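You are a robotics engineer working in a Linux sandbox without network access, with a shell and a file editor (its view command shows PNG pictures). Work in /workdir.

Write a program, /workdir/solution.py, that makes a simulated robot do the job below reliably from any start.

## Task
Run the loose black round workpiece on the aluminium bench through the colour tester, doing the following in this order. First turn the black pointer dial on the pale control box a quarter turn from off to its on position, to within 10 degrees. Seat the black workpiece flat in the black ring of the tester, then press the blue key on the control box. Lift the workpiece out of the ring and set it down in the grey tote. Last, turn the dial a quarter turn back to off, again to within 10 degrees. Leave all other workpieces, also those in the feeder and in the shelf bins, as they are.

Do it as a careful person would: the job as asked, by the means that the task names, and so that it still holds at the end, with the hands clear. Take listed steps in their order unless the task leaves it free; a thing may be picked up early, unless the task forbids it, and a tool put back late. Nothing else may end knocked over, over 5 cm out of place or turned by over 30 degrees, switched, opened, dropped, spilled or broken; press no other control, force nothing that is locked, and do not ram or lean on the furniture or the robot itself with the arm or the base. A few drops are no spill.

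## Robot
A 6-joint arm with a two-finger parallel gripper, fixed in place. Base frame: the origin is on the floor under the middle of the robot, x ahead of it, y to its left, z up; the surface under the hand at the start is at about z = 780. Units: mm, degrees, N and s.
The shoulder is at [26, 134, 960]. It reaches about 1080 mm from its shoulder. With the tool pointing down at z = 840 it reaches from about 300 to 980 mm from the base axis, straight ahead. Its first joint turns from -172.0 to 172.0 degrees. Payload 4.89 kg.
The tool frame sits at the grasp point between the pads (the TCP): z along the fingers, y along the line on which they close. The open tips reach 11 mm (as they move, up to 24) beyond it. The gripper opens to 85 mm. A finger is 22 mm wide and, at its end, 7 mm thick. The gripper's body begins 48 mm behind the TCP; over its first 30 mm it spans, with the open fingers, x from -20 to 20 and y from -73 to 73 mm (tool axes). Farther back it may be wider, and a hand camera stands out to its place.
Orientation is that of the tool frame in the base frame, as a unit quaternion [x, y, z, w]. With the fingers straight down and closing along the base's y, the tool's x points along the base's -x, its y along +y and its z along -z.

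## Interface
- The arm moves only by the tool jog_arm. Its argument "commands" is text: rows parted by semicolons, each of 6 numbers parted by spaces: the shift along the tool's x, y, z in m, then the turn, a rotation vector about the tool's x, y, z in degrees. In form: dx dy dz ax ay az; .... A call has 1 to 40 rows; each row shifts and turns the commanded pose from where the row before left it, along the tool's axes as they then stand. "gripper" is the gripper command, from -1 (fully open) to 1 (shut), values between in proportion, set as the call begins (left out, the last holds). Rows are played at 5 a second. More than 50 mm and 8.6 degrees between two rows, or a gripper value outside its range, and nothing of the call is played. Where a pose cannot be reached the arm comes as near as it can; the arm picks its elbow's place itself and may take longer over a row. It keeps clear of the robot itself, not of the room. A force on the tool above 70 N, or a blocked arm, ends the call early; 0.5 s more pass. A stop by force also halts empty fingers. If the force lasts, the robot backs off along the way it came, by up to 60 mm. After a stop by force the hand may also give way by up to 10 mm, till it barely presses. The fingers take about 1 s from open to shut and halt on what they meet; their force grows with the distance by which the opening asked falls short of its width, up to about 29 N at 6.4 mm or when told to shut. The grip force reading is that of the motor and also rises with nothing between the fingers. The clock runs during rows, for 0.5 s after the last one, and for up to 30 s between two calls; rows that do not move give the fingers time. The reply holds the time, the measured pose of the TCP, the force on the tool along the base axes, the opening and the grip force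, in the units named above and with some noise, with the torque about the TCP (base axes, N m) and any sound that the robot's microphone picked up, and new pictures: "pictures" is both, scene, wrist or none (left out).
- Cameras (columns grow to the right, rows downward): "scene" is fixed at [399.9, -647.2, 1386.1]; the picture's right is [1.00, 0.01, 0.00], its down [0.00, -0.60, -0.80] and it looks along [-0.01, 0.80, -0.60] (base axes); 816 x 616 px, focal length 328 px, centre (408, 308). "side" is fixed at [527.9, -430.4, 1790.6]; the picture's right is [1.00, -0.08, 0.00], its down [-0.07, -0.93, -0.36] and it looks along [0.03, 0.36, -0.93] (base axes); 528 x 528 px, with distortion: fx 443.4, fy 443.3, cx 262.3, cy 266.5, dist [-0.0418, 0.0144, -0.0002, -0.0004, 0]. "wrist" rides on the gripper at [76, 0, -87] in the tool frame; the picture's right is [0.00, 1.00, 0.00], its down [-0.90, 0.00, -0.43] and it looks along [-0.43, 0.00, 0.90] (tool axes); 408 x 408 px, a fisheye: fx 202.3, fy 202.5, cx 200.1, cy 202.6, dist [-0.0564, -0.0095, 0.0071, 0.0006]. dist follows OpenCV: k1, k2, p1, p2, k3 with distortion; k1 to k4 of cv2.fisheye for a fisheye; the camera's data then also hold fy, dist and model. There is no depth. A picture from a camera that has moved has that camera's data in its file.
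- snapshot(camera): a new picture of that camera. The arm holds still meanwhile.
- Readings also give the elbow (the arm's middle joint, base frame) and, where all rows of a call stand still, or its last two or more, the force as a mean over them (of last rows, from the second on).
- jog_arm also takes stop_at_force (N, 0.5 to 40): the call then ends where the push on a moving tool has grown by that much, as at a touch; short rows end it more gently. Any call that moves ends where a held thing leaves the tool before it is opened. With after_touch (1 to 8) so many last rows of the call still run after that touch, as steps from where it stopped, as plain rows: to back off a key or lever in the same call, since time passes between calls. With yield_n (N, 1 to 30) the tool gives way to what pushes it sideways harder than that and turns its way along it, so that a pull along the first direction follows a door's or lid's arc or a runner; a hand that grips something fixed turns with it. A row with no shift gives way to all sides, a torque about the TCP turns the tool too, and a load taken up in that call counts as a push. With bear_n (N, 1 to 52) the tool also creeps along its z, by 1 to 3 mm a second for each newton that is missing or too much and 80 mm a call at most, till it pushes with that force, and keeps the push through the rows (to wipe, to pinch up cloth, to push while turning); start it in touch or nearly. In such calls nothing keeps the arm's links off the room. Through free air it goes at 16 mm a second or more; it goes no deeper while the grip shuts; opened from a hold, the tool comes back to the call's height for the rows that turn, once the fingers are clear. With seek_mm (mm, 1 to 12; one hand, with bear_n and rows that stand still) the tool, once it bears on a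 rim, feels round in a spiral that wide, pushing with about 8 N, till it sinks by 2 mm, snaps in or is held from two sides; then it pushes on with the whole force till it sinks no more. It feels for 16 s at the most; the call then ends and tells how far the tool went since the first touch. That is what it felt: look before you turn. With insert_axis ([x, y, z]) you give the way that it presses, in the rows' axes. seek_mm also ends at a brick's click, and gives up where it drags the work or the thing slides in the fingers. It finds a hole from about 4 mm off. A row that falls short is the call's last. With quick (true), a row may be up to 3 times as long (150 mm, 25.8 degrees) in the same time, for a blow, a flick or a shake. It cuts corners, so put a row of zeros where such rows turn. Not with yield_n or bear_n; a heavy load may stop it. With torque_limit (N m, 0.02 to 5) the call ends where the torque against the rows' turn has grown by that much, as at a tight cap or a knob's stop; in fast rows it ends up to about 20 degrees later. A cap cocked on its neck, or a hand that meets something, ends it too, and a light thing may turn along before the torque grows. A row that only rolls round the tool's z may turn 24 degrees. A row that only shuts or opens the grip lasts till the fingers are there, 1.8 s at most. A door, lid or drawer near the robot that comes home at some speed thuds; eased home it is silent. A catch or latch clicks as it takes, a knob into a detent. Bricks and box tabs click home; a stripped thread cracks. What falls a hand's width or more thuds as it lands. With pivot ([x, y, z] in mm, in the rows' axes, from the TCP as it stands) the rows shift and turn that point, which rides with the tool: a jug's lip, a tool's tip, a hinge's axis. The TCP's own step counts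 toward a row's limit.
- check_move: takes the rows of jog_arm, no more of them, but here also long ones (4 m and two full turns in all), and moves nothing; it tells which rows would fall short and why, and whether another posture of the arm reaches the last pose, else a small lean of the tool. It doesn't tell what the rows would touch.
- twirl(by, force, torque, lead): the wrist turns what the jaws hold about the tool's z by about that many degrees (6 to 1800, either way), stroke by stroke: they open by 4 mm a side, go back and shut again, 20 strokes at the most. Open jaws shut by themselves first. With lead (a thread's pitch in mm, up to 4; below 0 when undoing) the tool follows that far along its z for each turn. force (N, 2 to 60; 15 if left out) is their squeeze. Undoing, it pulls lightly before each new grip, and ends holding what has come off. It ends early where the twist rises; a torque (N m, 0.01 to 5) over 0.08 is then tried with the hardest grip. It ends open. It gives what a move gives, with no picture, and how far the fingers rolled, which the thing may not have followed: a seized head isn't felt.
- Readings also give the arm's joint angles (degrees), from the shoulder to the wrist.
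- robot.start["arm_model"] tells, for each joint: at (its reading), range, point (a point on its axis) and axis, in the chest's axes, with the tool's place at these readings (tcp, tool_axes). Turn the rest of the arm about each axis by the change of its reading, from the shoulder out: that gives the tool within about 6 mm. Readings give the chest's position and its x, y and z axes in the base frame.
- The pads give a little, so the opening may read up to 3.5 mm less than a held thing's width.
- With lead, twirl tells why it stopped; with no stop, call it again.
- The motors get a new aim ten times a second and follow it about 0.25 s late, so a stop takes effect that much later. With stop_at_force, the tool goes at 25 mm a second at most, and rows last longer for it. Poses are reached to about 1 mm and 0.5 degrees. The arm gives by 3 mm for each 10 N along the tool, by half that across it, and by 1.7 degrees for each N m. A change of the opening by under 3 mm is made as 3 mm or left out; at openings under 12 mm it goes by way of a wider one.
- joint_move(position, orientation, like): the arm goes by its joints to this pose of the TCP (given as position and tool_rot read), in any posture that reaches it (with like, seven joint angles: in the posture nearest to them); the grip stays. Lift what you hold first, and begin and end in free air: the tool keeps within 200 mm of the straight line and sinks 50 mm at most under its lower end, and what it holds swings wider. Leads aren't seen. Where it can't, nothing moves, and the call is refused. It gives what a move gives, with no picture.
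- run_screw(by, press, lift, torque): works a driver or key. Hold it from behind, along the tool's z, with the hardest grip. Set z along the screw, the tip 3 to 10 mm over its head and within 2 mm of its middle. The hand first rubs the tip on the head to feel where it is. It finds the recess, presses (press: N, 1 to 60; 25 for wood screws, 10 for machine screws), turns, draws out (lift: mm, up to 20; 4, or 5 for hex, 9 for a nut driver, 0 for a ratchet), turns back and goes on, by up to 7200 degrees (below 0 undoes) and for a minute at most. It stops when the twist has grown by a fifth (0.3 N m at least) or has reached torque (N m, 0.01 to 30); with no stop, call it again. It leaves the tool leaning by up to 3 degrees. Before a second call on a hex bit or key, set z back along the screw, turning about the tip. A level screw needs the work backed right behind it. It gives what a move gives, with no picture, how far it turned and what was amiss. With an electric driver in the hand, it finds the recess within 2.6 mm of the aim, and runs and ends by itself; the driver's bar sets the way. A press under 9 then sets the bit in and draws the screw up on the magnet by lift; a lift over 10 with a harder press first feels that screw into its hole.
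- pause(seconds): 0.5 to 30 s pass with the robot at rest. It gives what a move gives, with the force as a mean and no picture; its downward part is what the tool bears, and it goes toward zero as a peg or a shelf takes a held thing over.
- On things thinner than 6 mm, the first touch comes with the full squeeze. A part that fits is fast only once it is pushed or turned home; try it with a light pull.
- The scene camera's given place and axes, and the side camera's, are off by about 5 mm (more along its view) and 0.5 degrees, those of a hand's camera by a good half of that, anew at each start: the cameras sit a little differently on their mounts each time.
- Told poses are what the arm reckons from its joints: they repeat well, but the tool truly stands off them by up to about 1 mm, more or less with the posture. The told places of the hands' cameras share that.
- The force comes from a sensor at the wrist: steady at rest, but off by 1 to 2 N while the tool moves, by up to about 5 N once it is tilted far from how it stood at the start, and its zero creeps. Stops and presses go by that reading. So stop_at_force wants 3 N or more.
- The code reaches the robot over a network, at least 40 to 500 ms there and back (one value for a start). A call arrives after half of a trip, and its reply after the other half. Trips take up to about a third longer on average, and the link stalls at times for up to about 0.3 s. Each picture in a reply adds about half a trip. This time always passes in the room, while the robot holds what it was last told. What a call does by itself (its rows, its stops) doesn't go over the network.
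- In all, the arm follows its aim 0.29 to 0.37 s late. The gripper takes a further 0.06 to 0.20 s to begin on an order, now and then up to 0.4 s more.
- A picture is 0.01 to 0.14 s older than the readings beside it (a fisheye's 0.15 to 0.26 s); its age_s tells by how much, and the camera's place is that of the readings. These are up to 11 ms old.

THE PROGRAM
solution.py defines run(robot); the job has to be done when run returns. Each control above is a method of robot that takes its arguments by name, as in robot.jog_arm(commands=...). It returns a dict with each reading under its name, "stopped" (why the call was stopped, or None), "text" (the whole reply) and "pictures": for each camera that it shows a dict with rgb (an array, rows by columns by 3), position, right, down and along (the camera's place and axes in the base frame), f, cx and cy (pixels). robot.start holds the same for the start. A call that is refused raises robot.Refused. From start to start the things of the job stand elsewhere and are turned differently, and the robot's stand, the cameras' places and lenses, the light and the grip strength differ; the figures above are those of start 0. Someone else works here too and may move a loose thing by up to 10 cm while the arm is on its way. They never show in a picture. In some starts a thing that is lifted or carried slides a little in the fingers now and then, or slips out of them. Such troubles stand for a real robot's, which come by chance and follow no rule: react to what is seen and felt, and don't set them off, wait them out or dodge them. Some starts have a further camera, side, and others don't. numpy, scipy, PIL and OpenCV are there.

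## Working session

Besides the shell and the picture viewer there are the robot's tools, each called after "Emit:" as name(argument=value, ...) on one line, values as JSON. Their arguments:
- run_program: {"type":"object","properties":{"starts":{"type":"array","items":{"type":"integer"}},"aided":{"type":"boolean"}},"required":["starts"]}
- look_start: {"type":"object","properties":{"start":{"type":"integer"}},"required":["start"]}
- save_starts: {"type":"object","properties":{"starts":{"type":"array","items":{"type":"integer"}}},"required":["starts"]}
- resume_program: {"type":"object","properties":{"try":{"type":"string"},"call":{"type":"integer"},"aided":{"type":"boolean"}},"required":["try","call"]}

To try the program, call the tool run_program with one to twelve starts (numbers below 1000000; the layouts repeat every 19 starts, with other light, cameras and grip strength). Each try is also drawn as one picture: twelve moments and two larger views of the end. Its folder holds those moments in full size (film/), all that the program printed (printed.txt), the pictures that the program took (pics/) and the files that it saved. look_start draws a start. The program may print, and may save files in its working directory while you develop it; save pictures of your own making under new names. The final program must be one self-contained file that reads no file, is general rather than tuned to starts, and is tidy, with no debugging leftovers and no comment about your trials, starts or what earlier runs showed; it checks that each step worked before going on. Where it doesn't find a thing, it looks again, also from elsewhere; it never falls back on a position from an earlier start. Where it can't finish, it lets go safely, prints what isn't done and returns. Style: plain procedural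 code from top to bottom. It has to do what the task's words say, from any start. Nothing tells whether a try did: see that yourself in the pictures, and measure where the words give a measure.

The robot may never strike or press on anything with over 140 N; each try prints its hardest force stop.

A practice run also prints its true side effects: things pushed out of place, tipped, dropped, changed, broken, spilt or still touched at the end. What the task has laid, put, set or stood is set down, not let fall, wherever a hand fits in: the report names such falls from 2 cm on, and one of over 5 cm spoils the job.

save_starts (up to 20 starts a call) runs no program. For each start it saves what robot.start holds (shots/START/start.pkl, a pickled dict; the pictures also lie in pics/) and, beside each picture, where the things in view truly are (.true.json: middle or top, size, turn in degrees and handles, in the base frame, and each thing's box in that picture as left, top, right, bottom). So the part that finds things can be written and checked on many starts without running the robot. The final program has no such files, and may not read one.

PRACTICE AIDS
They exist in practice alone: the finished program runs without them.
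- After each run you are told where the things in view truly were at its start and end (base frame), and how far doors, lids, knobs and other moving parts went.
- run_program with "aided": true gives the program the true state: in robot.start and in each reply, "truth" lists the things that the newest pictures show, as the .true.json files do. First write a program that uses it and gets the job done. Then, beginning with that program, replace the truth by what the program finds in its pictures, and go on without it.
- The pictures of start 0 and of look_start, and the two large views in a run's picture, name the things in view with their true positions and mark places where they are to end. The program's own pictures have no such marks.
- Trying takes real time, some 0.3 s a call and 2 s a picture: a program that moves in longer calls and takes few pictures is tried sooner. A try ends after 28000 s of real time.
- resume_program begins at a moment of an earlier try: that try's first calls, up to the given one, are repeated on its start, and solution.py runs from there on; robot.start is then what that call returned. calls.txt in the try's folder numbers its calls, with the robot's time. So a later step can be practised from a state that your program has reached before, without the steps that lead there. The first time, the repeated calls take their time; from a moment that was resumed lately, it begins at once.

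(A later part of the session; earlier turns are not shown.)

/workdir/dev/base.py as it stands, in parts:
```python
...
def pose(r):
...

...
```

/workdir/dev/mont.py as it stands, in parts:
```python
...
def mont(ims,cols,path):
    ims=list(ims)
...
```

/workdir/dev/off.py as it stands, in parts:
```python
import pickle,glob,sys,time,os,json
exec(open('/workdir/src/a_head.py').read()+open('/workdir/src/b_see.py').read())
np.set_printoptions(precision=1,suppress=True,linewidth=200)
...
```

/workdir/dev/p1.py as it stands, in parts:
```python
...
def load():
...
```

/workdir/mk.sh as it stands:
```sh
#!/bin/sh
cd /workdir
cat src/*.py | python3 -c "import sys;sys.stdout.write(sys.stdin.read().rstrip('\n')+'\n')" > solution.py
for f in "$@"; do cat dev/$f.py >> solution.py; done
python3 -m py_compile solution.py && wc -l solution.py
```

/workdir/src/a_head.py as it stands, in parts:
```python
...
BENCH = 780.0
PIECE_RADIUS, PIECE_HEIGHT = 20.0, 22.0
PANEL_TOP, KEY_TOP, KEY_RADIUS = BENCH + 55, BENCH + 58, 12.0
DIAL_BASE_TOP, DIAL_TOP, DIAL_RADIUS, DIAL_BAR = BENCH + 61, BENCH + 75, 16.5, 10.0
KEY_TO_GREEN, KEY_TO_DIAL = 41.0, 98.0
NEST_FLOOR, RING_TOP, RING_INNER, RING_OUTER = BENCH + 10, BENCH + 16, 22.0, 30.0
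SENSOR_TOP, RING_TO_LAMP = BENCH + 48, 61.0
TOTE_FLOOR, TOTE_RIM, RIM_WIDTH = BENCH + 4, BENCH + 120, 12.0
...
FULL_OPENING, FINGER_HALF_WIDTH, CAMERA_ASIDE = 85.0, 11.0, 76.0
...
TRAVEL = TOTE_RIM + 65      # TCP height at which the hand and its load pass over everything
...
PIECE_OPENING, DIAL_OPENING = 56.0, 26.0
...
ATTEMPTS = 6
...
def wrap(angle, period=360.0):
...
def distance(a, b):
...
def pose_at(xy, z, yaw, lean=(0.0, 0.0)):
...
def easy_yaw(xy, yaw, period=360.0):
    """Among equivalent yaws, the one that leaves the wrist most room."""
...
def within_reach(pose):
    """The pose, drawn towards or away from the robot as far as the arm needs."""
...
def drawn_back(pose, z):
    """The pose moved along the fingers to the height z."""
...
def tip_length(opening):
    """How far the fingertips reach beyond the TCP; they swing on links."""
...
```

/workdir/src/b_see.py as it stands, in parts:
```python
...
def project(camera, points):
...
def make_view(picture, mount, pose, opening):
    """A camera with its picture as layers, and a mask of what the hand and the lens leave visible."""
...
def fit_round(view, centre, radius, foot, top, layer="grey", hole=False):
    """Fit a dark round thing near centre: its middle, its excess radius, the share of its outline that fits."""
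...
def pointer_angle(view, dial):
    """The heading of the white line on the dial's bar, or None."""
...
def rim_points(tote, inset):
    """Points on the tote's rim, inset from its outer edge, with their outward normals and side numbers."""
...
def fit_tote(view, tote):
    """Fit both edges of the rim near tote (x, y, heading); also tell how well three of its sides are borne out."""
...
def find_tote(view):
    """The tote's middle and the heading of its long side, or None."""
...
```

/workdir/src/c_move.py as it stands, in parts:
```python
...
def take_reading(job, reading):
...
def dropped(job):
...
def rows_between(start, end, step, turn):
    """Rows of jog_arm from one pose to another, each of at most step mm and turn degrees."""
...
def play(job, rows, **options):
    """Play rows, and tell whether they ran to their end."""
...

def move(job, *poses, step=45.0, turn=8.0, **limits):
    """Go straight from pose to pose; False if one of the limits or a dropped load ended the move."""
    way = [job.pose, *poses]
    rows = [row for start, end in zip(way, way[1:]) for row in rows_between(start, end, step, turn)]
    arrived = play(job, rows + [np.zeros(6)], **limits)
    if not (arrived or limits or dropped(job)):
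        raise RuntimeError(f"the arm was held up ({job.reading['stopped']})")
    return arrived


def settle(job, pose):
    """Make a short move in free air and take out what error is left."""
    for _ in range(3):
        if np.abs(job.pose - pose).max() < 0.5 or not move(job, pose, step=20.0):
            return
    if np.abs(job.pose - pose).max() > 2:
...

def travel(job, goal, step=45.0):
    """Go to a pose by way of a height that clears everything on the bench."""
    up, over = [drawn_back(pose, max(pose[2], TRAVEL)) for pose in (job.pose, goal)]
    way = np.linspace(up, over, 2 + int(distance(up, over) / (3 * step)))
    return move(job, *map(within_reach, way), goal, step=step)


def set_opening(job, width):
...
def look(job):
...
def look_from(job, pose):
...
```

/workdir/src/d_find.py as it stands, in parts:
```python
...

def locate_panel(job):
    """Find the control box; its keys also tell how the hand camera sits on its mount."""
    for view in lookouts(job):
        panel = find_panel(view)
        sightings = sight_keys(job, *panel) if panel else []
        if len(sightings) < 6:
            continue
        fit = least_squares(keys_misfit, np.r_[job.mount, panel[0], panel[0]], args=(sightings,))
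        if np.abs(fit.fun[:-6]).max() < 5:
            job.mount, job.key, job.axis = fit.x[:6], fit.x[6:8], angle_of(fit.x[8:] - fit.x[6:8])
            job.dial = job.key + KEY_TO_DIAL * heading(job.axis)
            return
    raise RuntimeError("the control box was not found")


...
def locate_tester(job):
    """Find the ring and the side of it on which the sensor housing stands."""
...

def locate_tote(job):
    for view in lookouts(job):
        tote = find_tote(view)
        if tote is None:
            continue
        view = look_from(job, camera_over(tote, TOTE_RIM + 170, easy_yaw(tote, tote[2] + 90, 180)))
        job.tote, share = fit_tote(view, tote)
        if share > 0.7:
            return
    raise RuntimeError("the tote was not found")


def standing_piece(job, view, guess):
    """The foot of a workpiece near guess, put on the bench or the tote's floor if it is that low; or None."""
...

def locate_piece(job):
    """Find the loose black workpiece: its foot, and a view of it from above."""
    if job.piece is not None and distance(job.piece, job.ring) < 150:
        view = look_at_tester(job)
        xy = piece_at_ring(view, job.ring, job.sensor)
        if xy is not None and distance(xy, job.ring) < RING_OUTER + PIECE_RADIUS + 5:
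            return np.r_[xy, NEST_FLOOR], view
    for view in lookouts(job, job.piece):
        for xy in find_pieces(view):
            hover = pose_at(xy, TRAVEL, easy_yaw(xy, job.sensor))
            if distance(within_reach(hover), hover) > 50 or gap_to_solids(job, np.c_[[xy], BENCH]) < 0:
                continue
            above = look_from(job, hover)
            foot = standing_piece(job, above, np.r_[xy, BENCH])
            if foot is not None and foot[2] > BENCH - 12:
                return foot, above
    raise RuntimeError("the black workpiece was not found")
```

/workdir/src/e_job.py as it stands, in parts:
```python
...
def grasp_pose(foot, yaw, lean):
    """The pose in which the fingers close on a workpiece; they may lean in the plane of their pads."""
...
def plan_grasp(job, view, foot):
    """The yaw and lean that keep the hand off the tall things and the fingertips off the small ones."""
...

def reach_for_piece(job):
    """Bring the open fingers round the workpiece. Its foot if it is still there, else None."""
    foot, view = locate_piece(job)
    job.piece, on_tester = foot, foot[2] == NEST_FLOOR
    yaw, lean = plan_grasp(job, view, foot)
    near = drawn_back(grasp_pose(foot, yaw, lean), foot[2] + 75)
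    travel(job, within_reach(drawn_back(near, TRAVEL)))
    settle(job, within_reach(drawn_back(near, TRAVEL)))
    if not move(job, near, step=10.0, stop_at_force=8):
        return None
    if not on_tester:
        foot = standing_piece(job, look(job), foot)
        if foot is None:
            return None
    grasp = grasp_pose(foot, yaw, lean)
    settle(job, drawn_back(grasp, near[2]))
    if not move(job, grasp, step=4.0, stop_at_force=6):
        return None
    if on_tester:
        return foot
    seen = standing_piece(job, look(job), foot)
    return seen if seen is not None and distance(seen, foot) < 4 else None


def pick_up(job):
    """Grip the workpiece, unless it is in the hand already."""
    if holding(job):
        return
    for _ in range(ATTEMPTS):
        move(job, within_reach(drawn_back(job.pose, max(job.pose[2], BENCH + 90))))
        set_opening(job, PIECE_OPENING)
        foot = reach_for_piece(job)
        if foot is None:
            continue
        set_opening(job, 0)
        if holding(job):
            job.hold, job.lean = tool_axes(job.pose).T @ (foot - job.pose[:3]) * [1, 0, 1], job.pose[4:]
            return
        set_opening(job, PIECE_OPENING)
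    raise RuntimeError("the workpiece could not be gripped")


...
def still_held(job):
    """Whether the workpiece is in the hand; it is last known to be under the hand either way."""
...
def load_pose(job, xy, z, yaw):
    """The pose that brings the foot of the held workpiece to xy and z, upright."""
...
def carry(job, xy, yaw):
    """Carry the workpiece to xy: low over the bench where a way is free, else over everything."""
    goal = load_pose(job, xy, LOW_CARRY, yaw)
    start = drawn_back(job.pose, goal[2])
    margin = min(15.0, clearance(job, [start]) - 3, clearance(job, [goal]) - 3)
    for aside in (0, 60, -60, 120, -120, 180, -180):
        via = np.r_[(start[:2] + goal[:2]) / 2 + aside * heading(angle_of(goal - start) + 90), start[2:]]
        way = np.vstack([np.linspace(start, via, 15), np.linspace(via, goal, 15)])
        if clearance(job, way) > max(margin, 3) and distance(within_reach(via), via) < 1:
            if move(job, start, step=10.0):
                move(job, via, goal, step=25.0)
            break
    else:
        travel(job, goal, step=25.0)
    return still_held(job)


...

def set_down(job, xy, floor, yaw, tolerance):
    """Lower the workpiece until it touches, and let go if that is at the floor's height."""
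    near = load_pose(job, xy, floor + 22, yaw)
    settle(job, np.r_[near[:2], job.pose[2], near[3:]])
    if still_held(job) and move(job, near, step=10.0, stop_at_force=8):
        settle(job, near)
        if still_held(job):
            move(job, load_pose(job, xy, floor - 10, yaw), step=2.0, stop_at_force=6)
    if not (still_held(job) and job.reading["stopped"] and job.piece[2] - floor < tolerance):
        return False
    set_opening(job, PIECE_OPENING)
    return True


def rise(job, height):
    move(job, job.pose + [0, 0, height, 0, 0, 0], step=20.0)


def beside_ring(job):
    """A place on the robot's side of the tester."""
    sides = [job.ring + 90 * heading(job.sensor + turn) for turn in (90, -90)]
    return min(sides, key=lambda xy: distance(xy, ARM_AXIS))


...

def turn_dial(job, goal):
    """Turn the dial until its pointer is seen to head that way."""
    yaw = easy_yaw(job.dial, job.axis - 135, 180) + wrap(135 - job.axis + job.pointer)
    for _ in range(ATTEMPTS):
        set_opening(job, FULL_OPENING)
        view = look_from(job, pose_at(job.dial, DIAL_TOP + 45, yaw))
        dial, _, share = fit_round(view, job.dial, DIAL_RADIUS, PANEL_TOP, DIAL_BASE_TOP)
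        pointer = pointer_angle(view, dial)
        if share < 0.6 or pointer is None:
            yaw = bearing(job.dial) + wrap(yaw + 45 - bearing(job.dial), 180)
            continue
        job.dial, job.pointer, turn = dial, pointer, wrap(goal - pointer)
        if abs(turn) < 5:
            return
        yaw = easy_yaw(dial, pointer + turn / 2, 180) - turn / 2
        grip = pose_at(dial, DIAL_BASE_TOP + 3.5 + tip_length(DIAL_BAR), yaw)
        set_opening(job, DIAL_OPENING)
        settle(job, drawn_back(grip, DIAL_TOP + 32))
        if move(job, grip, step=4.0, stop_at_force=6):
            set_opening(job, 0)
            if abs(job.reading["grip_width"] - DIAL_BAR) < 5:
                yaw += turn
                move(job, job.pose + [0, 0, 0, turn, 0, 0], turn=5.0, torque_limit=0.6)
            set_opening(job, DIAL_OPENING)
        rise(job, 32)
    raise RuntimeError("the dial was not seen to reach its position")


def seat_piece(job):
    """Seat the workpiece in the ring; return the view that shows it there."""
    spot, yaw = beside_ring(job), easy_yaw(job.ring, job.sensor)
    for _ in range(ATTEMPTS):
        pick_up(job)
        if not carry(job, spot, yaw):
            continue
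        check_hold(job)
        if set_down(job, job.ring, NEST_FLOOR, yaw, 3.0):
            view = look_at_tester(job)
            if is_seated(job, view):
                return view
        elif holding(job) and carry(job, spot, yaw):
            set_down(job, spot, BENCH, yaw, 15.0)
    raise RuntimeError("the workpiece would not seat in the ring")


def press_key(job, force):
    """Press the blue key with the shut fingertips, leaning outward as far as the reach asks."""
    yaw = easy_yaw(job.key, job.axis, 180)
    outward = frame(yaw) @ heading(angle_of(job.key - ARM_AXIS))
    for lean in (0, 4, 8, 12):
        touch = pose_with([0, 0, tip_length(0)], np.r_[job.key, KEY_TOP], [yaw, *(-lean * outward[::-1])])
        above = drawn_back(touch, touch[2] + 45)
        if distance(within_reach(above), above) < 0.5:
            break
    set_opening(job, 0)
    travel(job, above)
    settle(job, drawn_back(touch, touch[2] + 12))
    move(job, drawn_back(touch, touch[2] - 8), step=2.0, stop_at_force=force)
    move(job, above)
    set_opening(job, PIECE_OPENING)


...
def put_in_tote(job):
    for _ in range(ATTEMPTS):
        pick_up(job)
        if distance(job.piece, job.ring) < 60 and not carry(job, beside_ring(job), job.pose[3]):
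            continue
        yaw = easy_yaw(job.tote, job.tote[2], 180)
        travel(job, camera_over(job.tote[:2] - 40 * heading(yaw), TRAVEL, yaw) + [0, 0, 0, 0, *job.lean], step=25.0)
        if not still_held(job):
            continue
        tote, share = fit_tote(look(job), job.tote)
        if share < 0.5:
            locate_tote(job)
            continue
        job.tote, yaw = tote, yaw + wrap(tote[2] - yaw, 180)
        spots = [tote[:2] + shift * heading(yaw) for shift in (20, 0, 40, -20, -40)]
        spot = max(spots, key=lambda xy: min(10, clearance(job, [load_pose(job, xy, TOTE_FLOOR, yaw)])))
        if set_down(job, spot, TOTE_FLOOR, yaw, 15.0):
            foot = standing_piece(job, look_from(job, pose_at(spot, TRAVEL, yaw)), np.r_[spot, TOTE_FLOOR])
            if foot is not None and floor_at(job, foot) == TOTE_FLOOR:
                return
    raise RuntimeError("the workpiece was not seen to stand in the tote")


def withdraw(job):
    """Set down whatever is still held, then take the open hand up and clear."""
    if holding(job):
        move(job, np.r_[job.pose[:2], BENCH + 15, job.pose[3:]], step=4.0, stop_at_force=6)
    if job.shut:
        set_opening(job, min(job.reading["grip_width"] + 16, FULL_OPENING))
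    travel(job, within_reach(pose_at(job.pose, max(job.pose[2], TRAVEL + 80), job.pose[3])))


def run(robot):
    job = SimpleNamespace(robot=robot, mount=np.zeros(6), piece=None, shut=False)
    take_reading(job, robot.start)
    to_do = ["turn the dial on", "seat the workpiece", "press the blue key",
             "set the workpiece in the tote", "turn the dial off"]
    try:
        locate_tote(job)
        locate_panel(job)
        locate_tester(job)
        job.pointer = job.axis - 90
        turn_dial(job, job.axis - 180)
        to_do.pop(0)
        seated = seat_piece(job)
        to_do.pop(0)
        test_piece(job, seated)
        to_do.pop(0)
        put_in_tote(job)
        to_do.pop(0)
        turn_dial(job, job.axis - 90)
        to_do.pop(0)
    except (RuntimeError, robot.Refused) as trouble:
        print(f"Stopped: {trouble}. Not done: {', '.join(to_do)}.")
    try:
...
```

```bash
cd /workdir && cut -c1-170 runs/005_start4/trace.txt
```

```text
c0 t0 [ 537.6  158.  1210.6    0.     0.     0. ] w 85.1 F [0.0, 0.0, 0.0]  
> locate_tote 
  c1 t3 [ 467.  -190.5 1150.5  -25.2   -0.2    0. ] w 85.1 F [0.9, 0.2, 0.0]  
  look #0 true piece [438.0, 40.0, 791.0] 0
  find_tote view#0 = [ 492.3 -353.3   90.1] [1.4s]
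  c3 t7 [ 569.  -352.7 1070.1    0.1    0.2    0. ] w 85.1 F [0.6, -0.5, 0.3]  
  look #1 true piece [438.0, 40.0, 791.0] 0
  c5 t11 [ 467.2 -190.3 1150.3  -24.9    0.   -25.1] w 85.1 F [-0.3, 0.4, 0.5]  
  look #2 true piece [438.0, 40.0, 791.0] 0
  find_tote view#2 = None [1.1s]
  c7 t15 [ 494.4  116.7 1150.1   15.1   -0.2   -0. ] w 85.1 F [0.3, -0.5, 0.0]  
  look #3 true piece [438.0, 40.0, 791.0] 0
  find_tote view#3 = None [1.2s]
  c9 t19 [ 494.7  116.  1150.7   15.     0.2  -24.7] w 85.1 F [0.9, 0.6, 0.4]  
  look #4 true piece [438.0, 40.0, 791.0] 0
  find_tote view#4 = [655.3 301.6  89.9] [1.0s]
  c11 t23 [ 731.6  301.6 1070.4   -0.1    0.1   -0.2] w 85.1 F [0.8, 0.0, 0.4]  
  look #5 true piece [438.0, 40.0, 791.0] 0
  c13 t27 [ 404.8  288.8 1100.5   39.9   -0.2   -0.2] w 85.1 F [0.6, -0.3, -0.3]  
  look #6 true piece [438.0, 40.0, 791.0] 0
  find_tote view#6 = None [1.3s]
  c15 t30 [ 404.7  288.9 1100.1   40.    -0.2  -24.9] w 85.1 F [1.6, 1.1, 0.1]  
  look #7 true piece [438.0, 40.0, 791.0] 0
  find_tote view#7 = None [1.0s]
  c17 t35 [ 508.7  -38.3 1100.    -4.7    0.1   -0.1] w 85.1 F [0.7, -0.2, -0.2]  
  look #8 true piece [438.0, 40.0, 791.0] 0
  find_tote view#8 = None [1.4s]
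  c19 t39 [ 508.4  -39.  1100.8   -5.1    0.2  -25.2] w 85.1 F [0.2, 0.3, 0.3]  
  look #9 true piece [438.0, 40.0, 791.0] 0
  find_tote view#9 = None [1.1s]
  c21 t43 [ 348.7 -344.7 1098.8  -50.2    0.1    0.5] w 85.1 F [0.0, -0.2, -0.1]  
  look #10 true piece [438.0, 40.0, 791.0] 0
  find_tote view#10 = [ 488.5 -356.6   90.4] [1.3s]
  c23 t48 [ 564.7 -356.1 1070.8    0.5    0.2   -0.2] w 85.1 F [0.3, -0.4, 0.5]  
  look #11 true piece [438.0, 40.0, 791.0] 0
> locate_panel 
  c25 t51 [ 468.4 -190.3 1150.6  -25.    -0.4    0.2] w 85.1 F [0.2, -0.2, 0.5]  
  look #12 true piece [438.0, 40.0, 791.0] 0
  find_panel view#12 = ([ 857.9 -360.4],88.00) [0.4s]
  c27 t56 [ 860.1 -281.7  939.8   78.     0.     0.2] w 85.1 F [0.4, -0.2, 0.0]  
  look #13 true piece [438.0, 40.0, 791.0] 0
  find_panel view#13 = ([ 870.6 -363.9],90.00) [0.1s]
  c29 t60 [ 870.4 -314.7  940.    -0.3    0.2   -0.1] w 85.1 F [0.1, -0.1, 0.8]  
  look #14 true piece [438.0, 40.0, 791.0] 0
  find_panel view#14 = ([ 868.8 -364.4],88.00) [0.2s]
  c31 t64 [ 867.9 -332.8  940.   -91.9    0.2    0.1] w 85.1 F [0.5, -0.5, 0.3]  
  look #15 true piece [438.0, 40.0, 791.0] 0
  find_panel view#15 = ([ 869.4 -362.8],88.00) [0.1s]
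  c33 t68 [ 872.7 -265.1  900.2   -1.9    0.1    0.1] w 85.1 F [0.4, -0.4, 0.2]  
  look #16 true piece [438.0, 40.0, 791.0] 0
  find_panel view#16 = ([ 868.  -361.6],92.00) [0.1s]
> locate_tester 
  c35 t73 [ 467.  -191.8 1148.3  -25.     0.    -0.4] w 85.1 F [-0.2, -0.5, 0.1]  
  look #17 true piece [438.0, 40.0, 791.0] 0
  find_ring view#17 = None [0.4s]
  c37 t76 [ 467.3 -189.8 1150.9  -24.8   -0.   -24.7] w 85.1 F [-0.4, 0.1, 0.5]  
  look #18 true piece [438.0, 40.0, 791.0] 0
  find_ring view#18 = [876.1 -58.4] [0.4s]
  c39 t80 [ 874.7 -134.6  965.9  -91.6    0.1    0.1] w 85.1 F [0.5, -0.3, 0.4]  
  look #19 true piece [438.0, 40.0, 791.0] 0
  find_ring view#19 = [875.9 -61. ] [0.2s]
  sensor_heading view#19 [875.9 -61. ] = 269.00 [0.0s]
  c41 t82 [ 875.5 -137.3  880.   -91.1    0.     0.2] w 85.1 F [0.4, -0.4, 0.1]  
  look #20 true piece [438.0, 40.0, 791.0] 0
> turn_dial  -90.10
  c43 t84 [ 875.5 -137.3  880.2  -91.1    0.     0.2] w 85.1 F [0.3, -0.6, -0.1]  
  c44 t88 [ 870.4 -268.1  900.1    0.1    0.    -0.3] w 85.1 F [0.4, -0.4, -0.1]  
  look #21 true piece [438.0, 40.0, 791.0] 0
  pointer_angle view#21 [ 872.6 -268.6] = 1.00 [0.0s]
  c46 t90 [ 870.3 -268.2  900.3    0.1    0.    -0.3] w 25.6 F [0.5, -0.3, 0.0]  
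  c47 t91 [ 872.8 -268.   886.1    1.1    0.2    0.2] w 25.6 F [0.2, -0.7, 0.7]  
  c48 t92 [ 872.6 -269.1  887.7    1.    -0.1   -0.3] w 25.6 F [0.9, -0.3, 0.8]  
  c49 t93 [ 872.8 -267.9  886.4    0.6   -0.2    0.3] w 25.6 F [0.0, -0.2, 0.8]  
  c50 t95 [ 872.3 -269.2  868.7    1.1    0.2    0.1] w 25.6 F [-0.2, -0.3, 0.3]  
  c51 t97 [ 872.3 -268.3  868.8    0.3   -0.     0.2] w 10.1 F [0.6, 2.3, 0.4]  
  c52 t102 [ 872.  -268.6  868.8  -89.8   -0.1    0.2] w 10.1 F [-2.8, 3.3, 0.4] click 
  c53 t103 [ 872.  -268.5  868.8  -89.8   -0.1    0.2] w 25.6 F [0.8, -0.3, 0.1]  
  c54 t105 [ 872.6 -269.2  900.8  -89.8   -0.2    0.1] w 25.6 F [0.2, -0.2, 0.0]  
  c55 t106 [ 872.6 -269.1  900.9  -89.8   -0.2    0.1] w 85.1 F [0.3, -0.4, 0.0]  
  c56 t108 [ 872.5 -268.4  899.8  -89.8   -0.2    0.1] w 85.1 F [0.0, -0.7, 0.6]  
  look #22 true piece [438.0, 40.0, 791.0] 0
  pointer_angle view#22 [ 872.3 -268.5] = 268.00 [0.0s]
> seat_piece 
  > pick_up 
    c58 t110 [ 872.5 -268.4  899.9  -89.8   -0.2    0.1] w 85.1 F [0.3, -0.7, 0.8]  
    c59 t112 [ 872.5 -268.4  899.9  -89.8   -0.2    0.1] w 56.3 F [0.1, -0.8, 0.5]  
    > reach_for_piece 
      > locate_piece 
        c60 t115 [ 468.3 -188.2 1151.1  -25.3    0.2    0.2] w 56.3 F [0.7, -0.3, 0.4]  
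        look #23 true piece [438.0, 40.0, 791.0] 0
        find_pieces view#23 = ([439.6  40.5],[ 425.2 -256.2],[ 372.  -436.9],[ 429.6 -490.8]) [0.4s]
        c62 t120 [439.5  40.8 965.1 -91.    0.2  -0. ] w 56.3 F [0.2, -0.3, 0.1]  
        look #24 true piece [438.0, 40.0, 791.0] 0
        measure_piece view#24 [439.6  40.5 780. ] = [438.6  38.6 776.9] [0.0s]
      < locate_piece ([438.6  39.5 780. ],view#24)
      plan_grasp view#24 [438.6  39.5 780. ] = (-91.00,0.00) [0.4s]
      c64 t122 [439.2  39.2 965.3 -91.    0.2  -0. ] w 56.3 F [0.7, -0.1, 0.5]  
      c65 t123 [439.   39.2 964.2 -90.9  -0.3   0.2] w 56.3 F [0.7, 0.0, 0.4]  
      c66 t124 [438.4  40.3 965.4 -91.   -0.2  -0.5] w 56.3 F [0.4, -0.3, 0.6]  
      c67 t125 [438.8  39.4 965.2 -90.9   0.2  -0. ] w 56.3 F [0.3, 0.4, 0.5]  
      c68 t131 [438.3  39.5 854.6 -91.5  -0.2   0.2] w 56.3 F [0.4, 0.0, 0.5]  
      look #25 true piece [438.0, 40.0, 791.0] 0
      measure_piece view#25 [438.6  39.5 780. ] = [438.4  39.  778.5] [0.0s]
      c70 t134 [438.3  39.7 810.1 -91.   -0.1   0.2] w 56.3 F [0.7, 0.2, 0.4]  
      look #26 true piece [438.0, 40.0, 791.0] 0
      measure_piece view#26 [438.4  39.7 780. ] = [438.2  39.  778.7] [0.0s]
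    < reach_for_piece [438.3  39.9 780. ]
    c72 t136 [438.4  39.7 810.2 -91.   -0.1   0.2] w 39.6 F [0.5, 0.1, 0.6]  
  > carry  [785.6 -59.6] -91.00
    c73 t138 [438.2  39.5 847.9 -91.   -0.1   0.2] w 39.6 F [0.5, 0.1, 0.3]  
    c74 t142 [785.8 -57.7 847.5 -91.   -0.2   0.3] w 39.6 F [-0.1, -0.6, -0.1]  
  < carry True
  > check_hold 
    look #27 true piece [786.0, -57.0, 829.0] 0
    measure_piece view#27 [785.9 -57.5 817.3] = [786.3 -58.4 815.8] [0.0s]
  > set_down  [875.6 -61.1] 790.00 -91.00 3.00
    c76 t144 [874.6 -60.  847.3 -90.9   0.1   0.2] w 39.6 F [0.2, -0.2, 0.2]  
    c77 t145 [875.9 -60.7 843.3 -90.9   0.1   0.2] w 39.6 F [0.5, -0.3, 0.5]  
    c78 t147 [874.5 -60.3 844.3 -90.9   0.1   0.2] w 39.6 F [0.8, -0.6, 0.3]  
    c79 t148 [875.9 -60.5 843.2 -91.5  -0.2  -0.2] w 39.6 F [0.1, 0.2, 0.7]  
    c80 t149 [874.7 -60.1 844.4 -90.7  -0.3   0.7] w 39.6 F [0.1, 0.0, 0.0]  
    c81 t153 [874.7 -59.8 820.1 -90.6   0.1   0.2] w 39.6 F [0.4, -0.6, 1.0]  stopped in row 16: the force on the tool changed by as much as was asked; the commanded po
    c82 t154 [874.7 -59.8 820.1 -90.6   0.1   0.2] w 56.9 F [0.4, -0.3, 0.8]  
  < set_down True
  c83 t157 [ 873.7 -137.9  879.7  -91.3   -0.1    0.1] w 56.9 F [0.8, -0.2, 0.8]  
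  look #28 true piece [875.0, -60.0, 801.0] 0
  piece_at_ring view#28 [875.6 -61.1] 269.00 = [874.6 -60.1] [0.0s]
< seat_piece view#28
> test_piece  view#28
  lamp_brightness view#28 [875.6 -61.1] 269.00 = 0.43 [0.0s]
  > press_key  7
    c85 t159 [ 873.7 -137.8  879.9  -91.3   -0.1    0.1] w 0.0 F [0.7, -0.1, 0.7]  
    c86 t162 [ 865.7 -363.5  906.8  -90.2   -3.7   -1.8] w 0.0 F [0.5, 0.2, 0.6]  
    c87 t163 [ 867.7 -364.5  873.4  -90.2   -3.6   -1.5] w 0.0 F [0.3, 0.2, 0.4]  
    c88 t166 [ 868.7 -365.2  860.8  -90.2   -3.7   -1.4] w 0.0 F [0.7, -0.3, 2.1] click stopped in row 10: the force on the tool changed by as much as was asked; the comm
    c89 t167 [ 866.6 -363.8  906.2  -89.7   -3.6   -2.1] w 0.0 F [0.1, -0.8, 0.2]  
    c90 t169 [ 866.6 -363.9  906.   -89.7   -3.6   -2.1] w 56.9 F [0.2, -0.7, 0.3]  
  c91 t172 [ 874.5 -137.   880.5  -91.     0.     0.2] w 56.9 F [-0.3, 0.2, 0.4]  
  look #29 true piece [875.0, -60.0, 801.0] 0
  lamp_brightness view#29 [875.6 -61.1] 269.00 = 0.99 [0.0s]
> put_in_tote 
  > pick_up 
    c93 t174 [ 874.5 -137.1  880.6  -91.     0.     0.2] w 56.9 F [0.0, 0.1, 0.6]  
    c94 t174 [ 874.5 -137.1  880.6  -91.     0.     0.2] w 56.9 F [-0.1, 0.2, 0.5]  
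    > reach_for_piece 
      > locate_piece 
        c95 t176 [ 874.6 -137.1  879.5  -91.     0.     0.2] w 56.3 F [0.8, -0.3, 0.1]  
        look #30 true piece [875.0, -60.0, 801.0] 0
        piece_at_ring view#30 [875.6 -61.1] 269.00 = [874.6 -62.1] [0.0s]
      < locate_piece ([874.6 -62.1 790. ],view#30)
      plan_grasp view#30 [874.6 -62.1 790. ] = (-91.00,0.00) [0.0s]
      c97 t179 [874.4 -61.6 965.4 -91.   -0.   -0.3] w 56.9 F [0.7, -0.8, 0.7]  
      c98 t180 [874.9 -62.3 964.3 -91.1  -0.   -0.3] w 56.9 F [0.4, -0.9, 0.2]  
      c99 t181 [874.3 -61.8 965.7 -91.1  -0.1   0.4] w 56.9 F [0.7, 0.0, -0.3]  
      c100 t182 [874.8 -62.6 964.6 -91.1  -0.   -0.3] w 56.9 F [0.6, -0.4, 0.2]  
      c101 t187 [874.1 -60.7 864.3 -91.1  -0.1   0.4] w 56.3 F [0.5, 0.0, 0.5]  
      c102 t188 [875.4 -62.4 865.4 -90.6  -0.   -0.3] w 56.9 F [0.3, -0.1, 0.3]  
      c103 t190 [874.1 -62.1 864.8 -91.1   0.3   0.2] w 56.9 F [0.0, -0.3, 0.2]  
      c104 t193 [875.  -62.7 819.1 -91.   -0.2   0. ] w 56.3 F [0.2, -0.4, 0.2]  
    < reach_for_piece [874.6 -62.1 790. ]
    c105 t195 [874.9 -62.7 819.5 -91.   -0.2   0. ] w 39.6 F [0.3, -0.1, 0.4]  
  > carry  [785.6 -59.6] -90.97
    c106 t197 [874.5 -62.4 847.4 -91.   -0.2   0. ] w 39.6 F [0.7, 0.1, 0.1]  
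    c107 t198 [785.7 -59.8 847.2 -91.   -0.2   0. ] w 39.6 F [0.5, -0.4, -0.1]  
  < carry True
  c108 t204 [ 488.9 -394.8  963.8  -90.    -0.2    0.1] w 39.6 F [0.1, 0.1, 0.2]  
  look #31 true piece [489.0, -392.0, 945.0] 0
  > set_down  [ 490.7 -374.2] 784.00 -89.76 15.00
    c110 t206 [ 490.1 -375.   963.2  -90.    -0.2    0.1] w 39.6 F [0.2, -0.1, 0.3]  
    c111 t207 [ 491.2 -374.6  964.4  -89.5    0.1   -0.1] w 39.6 F [0.7, -0.5, 0.2]  
    c112 t208 [ 490.3 -375.2  962.9  -90.    -0.2    0.1] w 39.6 F [0.6, -0.2, 0.2]  
    c113 t214 [ 490.6 -375.1  836.6  -89.5   -0.5   -0.2] w 39.6 F [0.0, -0.5, 0.6]  
    c114 t215 [ 491.6 -374.7  834.5  -90.     0.2   -0.1] w 39.6 F [0.2, -0.1, 0.2]  
    c115 t217 [ 490.  -374.5  835.7  -89.5   -0.3    0.2] w 39.6 F [0.0, -0.4, -0.1]  
    c116 t218 [ 490.6 -375.1  835.5  -90.    -0.3    0.2] w 39.6 F [0.0, 0.1, 0.4]  
    c117 t221 [ 490.4 -375.3  813.7  -90.     0.1   -0.1] w 39.6 F [-0.5, 0.1, 0.8]  stopped in row 15: the force on the tool changed by as much as was asked; the command
    c118 t223 [ 490.4 -375.3  813.7  -90.     0.1   -0.1] w 56.9 F [-0.1, -0.3, 0.2]  
  < set_down True
  c119 t225 [ 490.5 -373.7  964.8  -89.5   -0.2   -0.3] w 56.9 F [0.3, -0.4, 0.1]  
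  look #32 true piece [490.0, -372.0, 795.0] 0
  measure_piece view#32 [ 490.7 -374.2  784. ] = [ 491.2 -373.1  782.5] [0.0s]
> turn_dial  -0.10
  c121 t227 [ 490.5 -373.7  964.8  -89.5   -0.2   -0.3] w 85.1 F [0.2, -0.5, 0.0]  
  c122 t230 [ 872.4 -268.3  900.1  -92.1    0.2    0.3] w 85.1 F [0.2, 0.0, 0.3]  
  look #33 true piece [490.0, -372.0, 795.0] 0
  pointer_angle view#33 [ 872.  -268.9] = 269.00 [0.0s]
  c124 t232 [ 872.4 -268.4  900.4  -92.1    0.1    0.2] w 26.5 F [0.4, 0.3, 0.4]  
  c125 t234 [ 872.2 -268.4  886.9  -91.1   -0.1   -0.1] w 26.5 F [0.2, 0.0, 0.0]  
  c126 t235 [ 871.5 -269.2  887.   -90.6    0.     0.2] w 26.5 F [0.7, -0.4, 0.4]  
  c127 t236 [ 872.4 -268.7  887.1  -91.1    0.1    0.2] w 26.5 F [0.9, -0.6, 0.9]  
  c128 t238 [ 871.7 -269.4  868.5  -91.2   -0.2   -0.2] w 26.5 F [0.8, -0.1, 0.0]  
  c129 t239 [ 872.  -269.5  868.6  -90.4   -0.2   -0.2] w 10.1 F [2.2, -0.5, 0.1]  
  c130 t244 [ 873.  -268.2  868.6    0.    -0.3   -0.3] w 10.1 F [7.0, 1.4, 1.0] click 
  c131 t246 [ 873.1 -268.1  868.6    0.    -0.3   -0.3] w 25.6 F [0.9, -0.6, 0.9]  
  c132 t247 [ 871.9 -268.8  900.4    0.     0.     0. ] w 25.6 F [0.3, -0.2, 0.1]  
  c133 t249 [ 871.9 -268.8  900.2    0.    -0.1    0. ] w 85.1 F [0.3, -0.3, 0.0]  
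  c134 t251 [ 872.  -269.5  899.8   -0.    -0.1    0.1] w 85.1 F [0.5, -0.3, 0.7]  
  look #34 true piece [490.0, -372.0, 795.0] 0
  pointer_angle view#34 [ 872.8 -268.7] = 1.00 [0.0s]
> withdraw 
  c136 t253 [ 853.1 -263.2 1045.2    0.    -0.1    0. ] w 85.1 F [0.4, 0.1, 0.8]  
JOB {'mount': array([ 0.3,  1. , -6.5, -0.1,  0.1,  0.2]), 'piece': array([ 490.4, -374.8,  784.2]), 'shut': False, 'pose': array([ 853.1, -263.2, 1045.2,    0. ,   -0.1,
```

```bash
cd /workdir && cat >> dev/off.py <<'E'
sys.path.insert(0,'/workdir/dev');from mont import mont,lab
def pics(run): return pickle.load(open(f'/workdir/runs/{run}/pics.pkl','rb'))
def PV(p,m=None): return make_view(p['picture'],p['mount'] if m is None else m,p['pose'],p['opening'])
def dots(im,v,xy,z,c=(0,255,0)):
    for u in project(v,np.c_[xy,np.full(len(xy),z)]): cv2.circle(im,(int(round(u[0])),int(round(u[1]))),1,c,-1)
    return im
E
cat > dev/t4.py <<'E'
exec(open('dev/off.py').read())
P=pics('005_start4');ims=[]
for i,g in ((0,None),(1,[492.3,-353.3,90.1]),(4,None),(5,[655.3,301.6,89.9]),(10,None),(11,[488.5,-356.6,90.4]),(20,0),(28,0)):
    v=PV(P[i]);im=P[i]['picture']['rgb'].copy()
    if g!=0:
        t,sh=fit_tote(v,np.array(g if g else find_tote(v)));print(i,t,sh, fit_tote(PV(P[i],P[-1]['mount']),t))
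        for ins in (0,12): dots(im,v,rim_points(t,ins)[0],900)
    ims.append(lab(im,i))
mont(ims,4,'v/m.png')
E
python3 dev/t4.py
```

```text
0 [ 492.4 -353.4   90.1] 0.6770833333333334 (array([ 491.2, -351.9,   90.1]), 0.8333333333333334)
1 [ 491.5 -348.2   88.8] 0.6666666666666666 (array([ 491.1, -352.7,   89.8]), 0.9166666666666666)
4 [667.  301.4  89.5] 0.7083333333333334 (array([666.2, 303.8,  89. ]), 0.65625)
5 [663.3 296.5  90.2] 0.3020833333333333 (array([667. , 289.8,  90.5]), 0.3020833333333333)
10 [ 488.6 -356.6   90.3] 0.65625 (array([ 490.9, -352.8,   90. ]), 0.9270833333333334)
11 [ 489.  -358.7   89.9] 0.7395833333333334 (array([ 491.6, -353. ,   89.8]), 0.9270833333333334)
```

View /workdir/v/m.png

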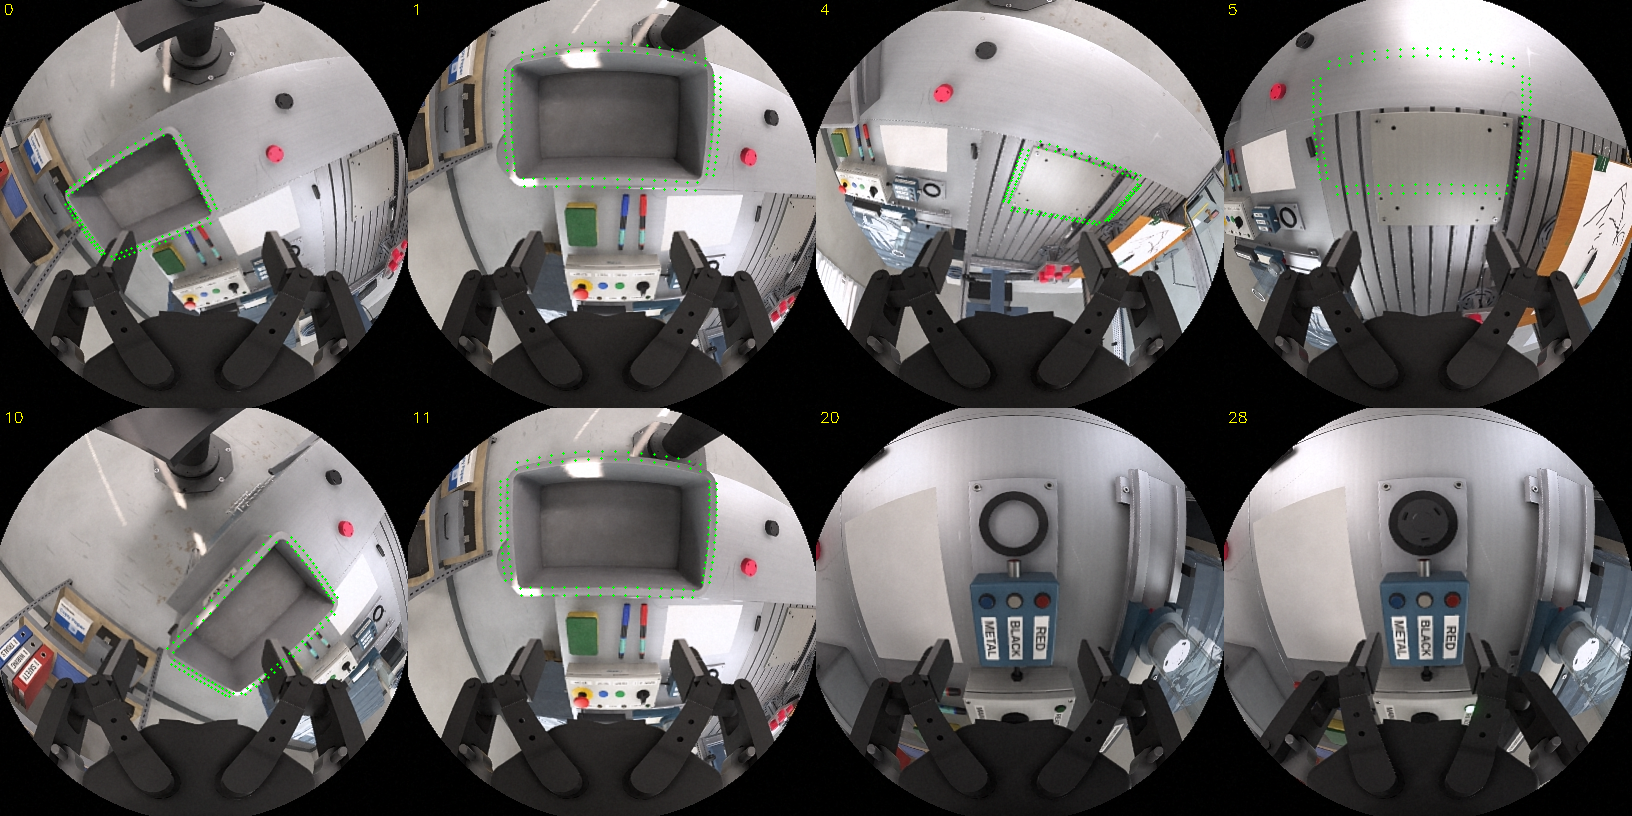

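```bash
cd /workdir && python3 - <<'E'
import re
def sub(p,*pairs):
    s=open(p).read()
    for a,b in pairs:
        assert a in s,(p,a)
        s=s.replace(a,b)
    open(p,'w').write(s)
def cut(p,start,end,new):
    s=open(p).read();a=s.index(start);b=s.index(end,a);open(p,'w').write(s[:a]+new+s[b:])
sub('src/a_head.py',("KEY_TO_GREEN, KEY_TO_DIAL = 41.0, 98.0\n","KEY_TO_GREEN, KEY_TO_DIAL = 41.0, 98.0\nDIAL_OFF, DIAL_ON = -90.0, -180.0       # the pointer's heading, counted from the line blue key -> dial\n"))
cut('src/c_move.py','def move(','def travel','''def move(job, *poses, step=45.0, turn=8.0, **limits):
    """Go straight from pose to pose; False if one of the limits or a dropped load ended the move.

    Rows are relative, so the commanded pose is kept in job.aim and eased towards the measured one.
    """
    way = [job.aim, *poses]
    rows = [row for start, end in zip(way, way[1:]) for row in rows_between(start, end, step, turn)]
    arrived = play(job, rows + [np.zeros(6)], **limits)
    job.aim = 0.7 * way[-1] + 0.3 * job.pose if arrived else job.pose
    if not (arrived or limits or dropped(job)):
        raise RuntimeError(f"the arm was held up ({job.reading['stopped']})")
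    return arrived


''')
sub('src/c_move.py',("for pose in (job.pose, goal)]","for pose in (job.aim, goal)]"))
sub('src/d_find.py',("        if share > 0.7:\n            return\n    raise RuntimeError(\"the tote","        if share > 0.6:\n            return\n    raise RuntimeError(\"the tote"),
 ("if xy is not None and distance(xy, job.ring) < RING_OUTER + PIECE_RADIUS + 5:","if xy is not None and touches_ring(job, xy):"),
 ("def locate_piece","def touches_ring(job, xy):\n    return distance(xy, job.ring) < RING_OUTER + PIECE_RADIUS + 5\n\n\ndef locate_piece"))
p='src/e_job.py'
cut(p,'def reach_for_piece','def pick_up','''def reach_for_piece(job):
    """Bring the open fingers round the workpiece. Its foot if it is still there, else None."""
    foot, view = locate_piece(job)
    job.piece, in_open = foot, not touches_ring(job, foot)
    yaw, lean = plan_grasp(job, view, foot)
    near = drawn_back(grasp_pose(foot, yaw, lean), foot[2] + 75)
    travel(job, within_reach(drawn_back(near, TRAVEL)))
    if not move(job, near, step=10.0, stop_at_force=8):
        return None
    if in_open:
        foot = standing_piece(job, look(job), foot)
        if foot is None:
            return None
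    grasp = grasp_pose(foot, yaw, lean)
    if not move(job, drawn_back(grasp, near[2] - 10), grasp, step=4.0, stop_at_force=6):
        return None
    seen = standing_piece(job, look(job), foot) if in_open else foot
    return seen if seen is not None and distance(seen, foot) < 4 else None


''')
sub(p,("        move(job, within_reach(drawn_back(job.pose, max(job.pose[2], BENCH + 90))))\n","        if job.aim[2] < BENCH + 90:\n            move(job, drawn_back(job.aim, BENCH + 90))\n"),
 ("start = drawn_back(job.pose, goal[2])","start = drawn_back(job.aim, goal[2])"),
 ("job.pose[4:]\n","job.aim[4:]\n"),
 ("move(job, job.pose + [0, 0, height","move(job, job.aim + [0, 0, height"),
 ("carry(job, beside_ring(job), job.pose[3])","carry(job, beside_ring(job), job.aim[3])"),
 ("    settle(job, drawn_back(touch, touch[2] + 12))\n","    move(job, drawn_back(touch, touch[2] + 12))\n"),
 ("move(job, np.r_[job.pose[:2], BENCH + 15, job.pose[3:]]","move(job, np.r_[job.aim[:2], BENCH + 15, job.aim[3:]]"),
 ("pose_at(job.pose, max(job.pose[2], TRAVEL + 80), job.pose[3])","pose_at(job.aim, max(job.aim[2], TRAVEL + 80), job.aim[3])"),
 ("    take_reading(job, robot.start)\n","    take_reading(job, robot.start)\n    job.aim = job.pose\n"),
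 ("""        locate_tote(job)
        locate_panel(job)
        locate_tester(job)
        job.pointer = job.axis - 90
        turn_dial(job, job.axis - 180)
""","""        locate_panel(job)
        locate_tester(job)
        locate_tote(job)
        turn_dial(job, DIAL_OFF, DIAL_ON)
"""),("turn_dial(job, job.axis - 90)","turn_dial(job, DIAL_ON, DIAL_OFF)"))
cut(p,'def set_down','def rise','''def set_down(job, xy, floor, yaw, tolerance):
    """Lower the workpiece until it touches, and let go if that is at the floor's height."""
    near = load_pose(job, xy, floor + 22, yaw)
    if (move(job, np.r_[near[:2], job.aim[2], near[3:]], step=20.0)
            and move(job, near, step=10.0, stop_at_force=8)):
        move(job, load_pose(job, xy, floor - 10, yaw), step=2.0, stop_at_force=6)
    if not (still_held(job) and job.reading["stopped"] and job.piece[2] - floor < tolerance):
        return False
    set_opening(job, PIECE_OPENING)
    return True


''')
cut(p,'def turn_dial','def seat_piece','''def turn_dial(job, start, goal):
    """Turn the dial from one position to the other, until its pointer is seen to be there."""
    midway = job.axis + (start + goal) / 2
    yaw = easy_yaw(job.dial, midway, 180) + (start - goal) / 2
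    for _ in range(ATTEMPTS):
        set_opening(job, FULL_OPENING)
        view = look_from(job, pose_at(job.dial, DIAL_TOP + 45, yaw))
        dial, _, share = fit_round(view, job.dial, DIAL_RADIUS, PANEL_TOP, DIAL_BASE_TOP)
        pointer = pointer_angle(view, dial)
        if share < 0.6 or pointer is None or abs(wrap(pointer - midway)) > 60:
            yaw = easy_yaw(job.dial, yaw + 50, 180)
            continue
        turn = wrap(job.axis + goal - pointer)
        if abs(turn) < 5:
            return
        yaw = easy_yaw(dial, midway, 180) + wrap(pointer - midway)
        grip = pose_at(dial, DIAL_BASE_TOP + 3.5 + tip_length(DIAL_BAR), yaw)
        set_opening(job, DIAL_OPENING)
        move(job, drawn_back(grip, DIAL_TOP + 35))
        if move(job, grip, step=4.0, stop_at_force=6):
            set_opening(job, 0)
            if abs(job.reading["grip_width"] - DIAL_BAR) < 5:
                move(job, job.aim + [0, 0, 0, turn, 0, 0], turn=5.0, torque_limit=0.6)
            set_opening(job, DIAL_OPENING)
        move(job, drawn_back(job.aim, DIAL_TOP + 45))
        yaw = job.aim[3]
    raise RuntimeError("the dial was not seen to reach its position")


''')
cut(p,'def rise','def beside_ring','')
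E
./mk.sh harness
cat > rep.py <<'E'
import sys,glob,re
for d in sorted(glob.glob(f'/workdir/runs/{sys.argv[1]}_*')):
    T=open(d+'/trace.txt').read(); pr=open(d+'/printed.txt').read().strip()
    c=lambda s:len(re.findall(s,T))
    stops=[m for m in re.findall(r'\[ ?[\d.]+ +[-\d.]+ +([\d.]+) .*stopped in row \d+: the (\w+)',T)]
    print(d.split('/')[-1],'looks',c('look #'),'reach',c('> reach_for'),'set',c('> set_down'),'key',c('> press_key'),'clicks',c('click'),'tote',c('find_tote'),'panel',c('find_panel')-4,'ring',c('find_ring')-1,'None',c('measure_piece.*None'),'stops',' '.join(z+w[0] for z,w in stops),'lamp',re.findall(r'lamp_b.*= ([\d.]+)',T),'grasp',re.findall(r'plan_grasp.*= \(([-\d]+).*,([-\d]+)',T),pr[-200:])
E
```

```text
959 solution.py
```

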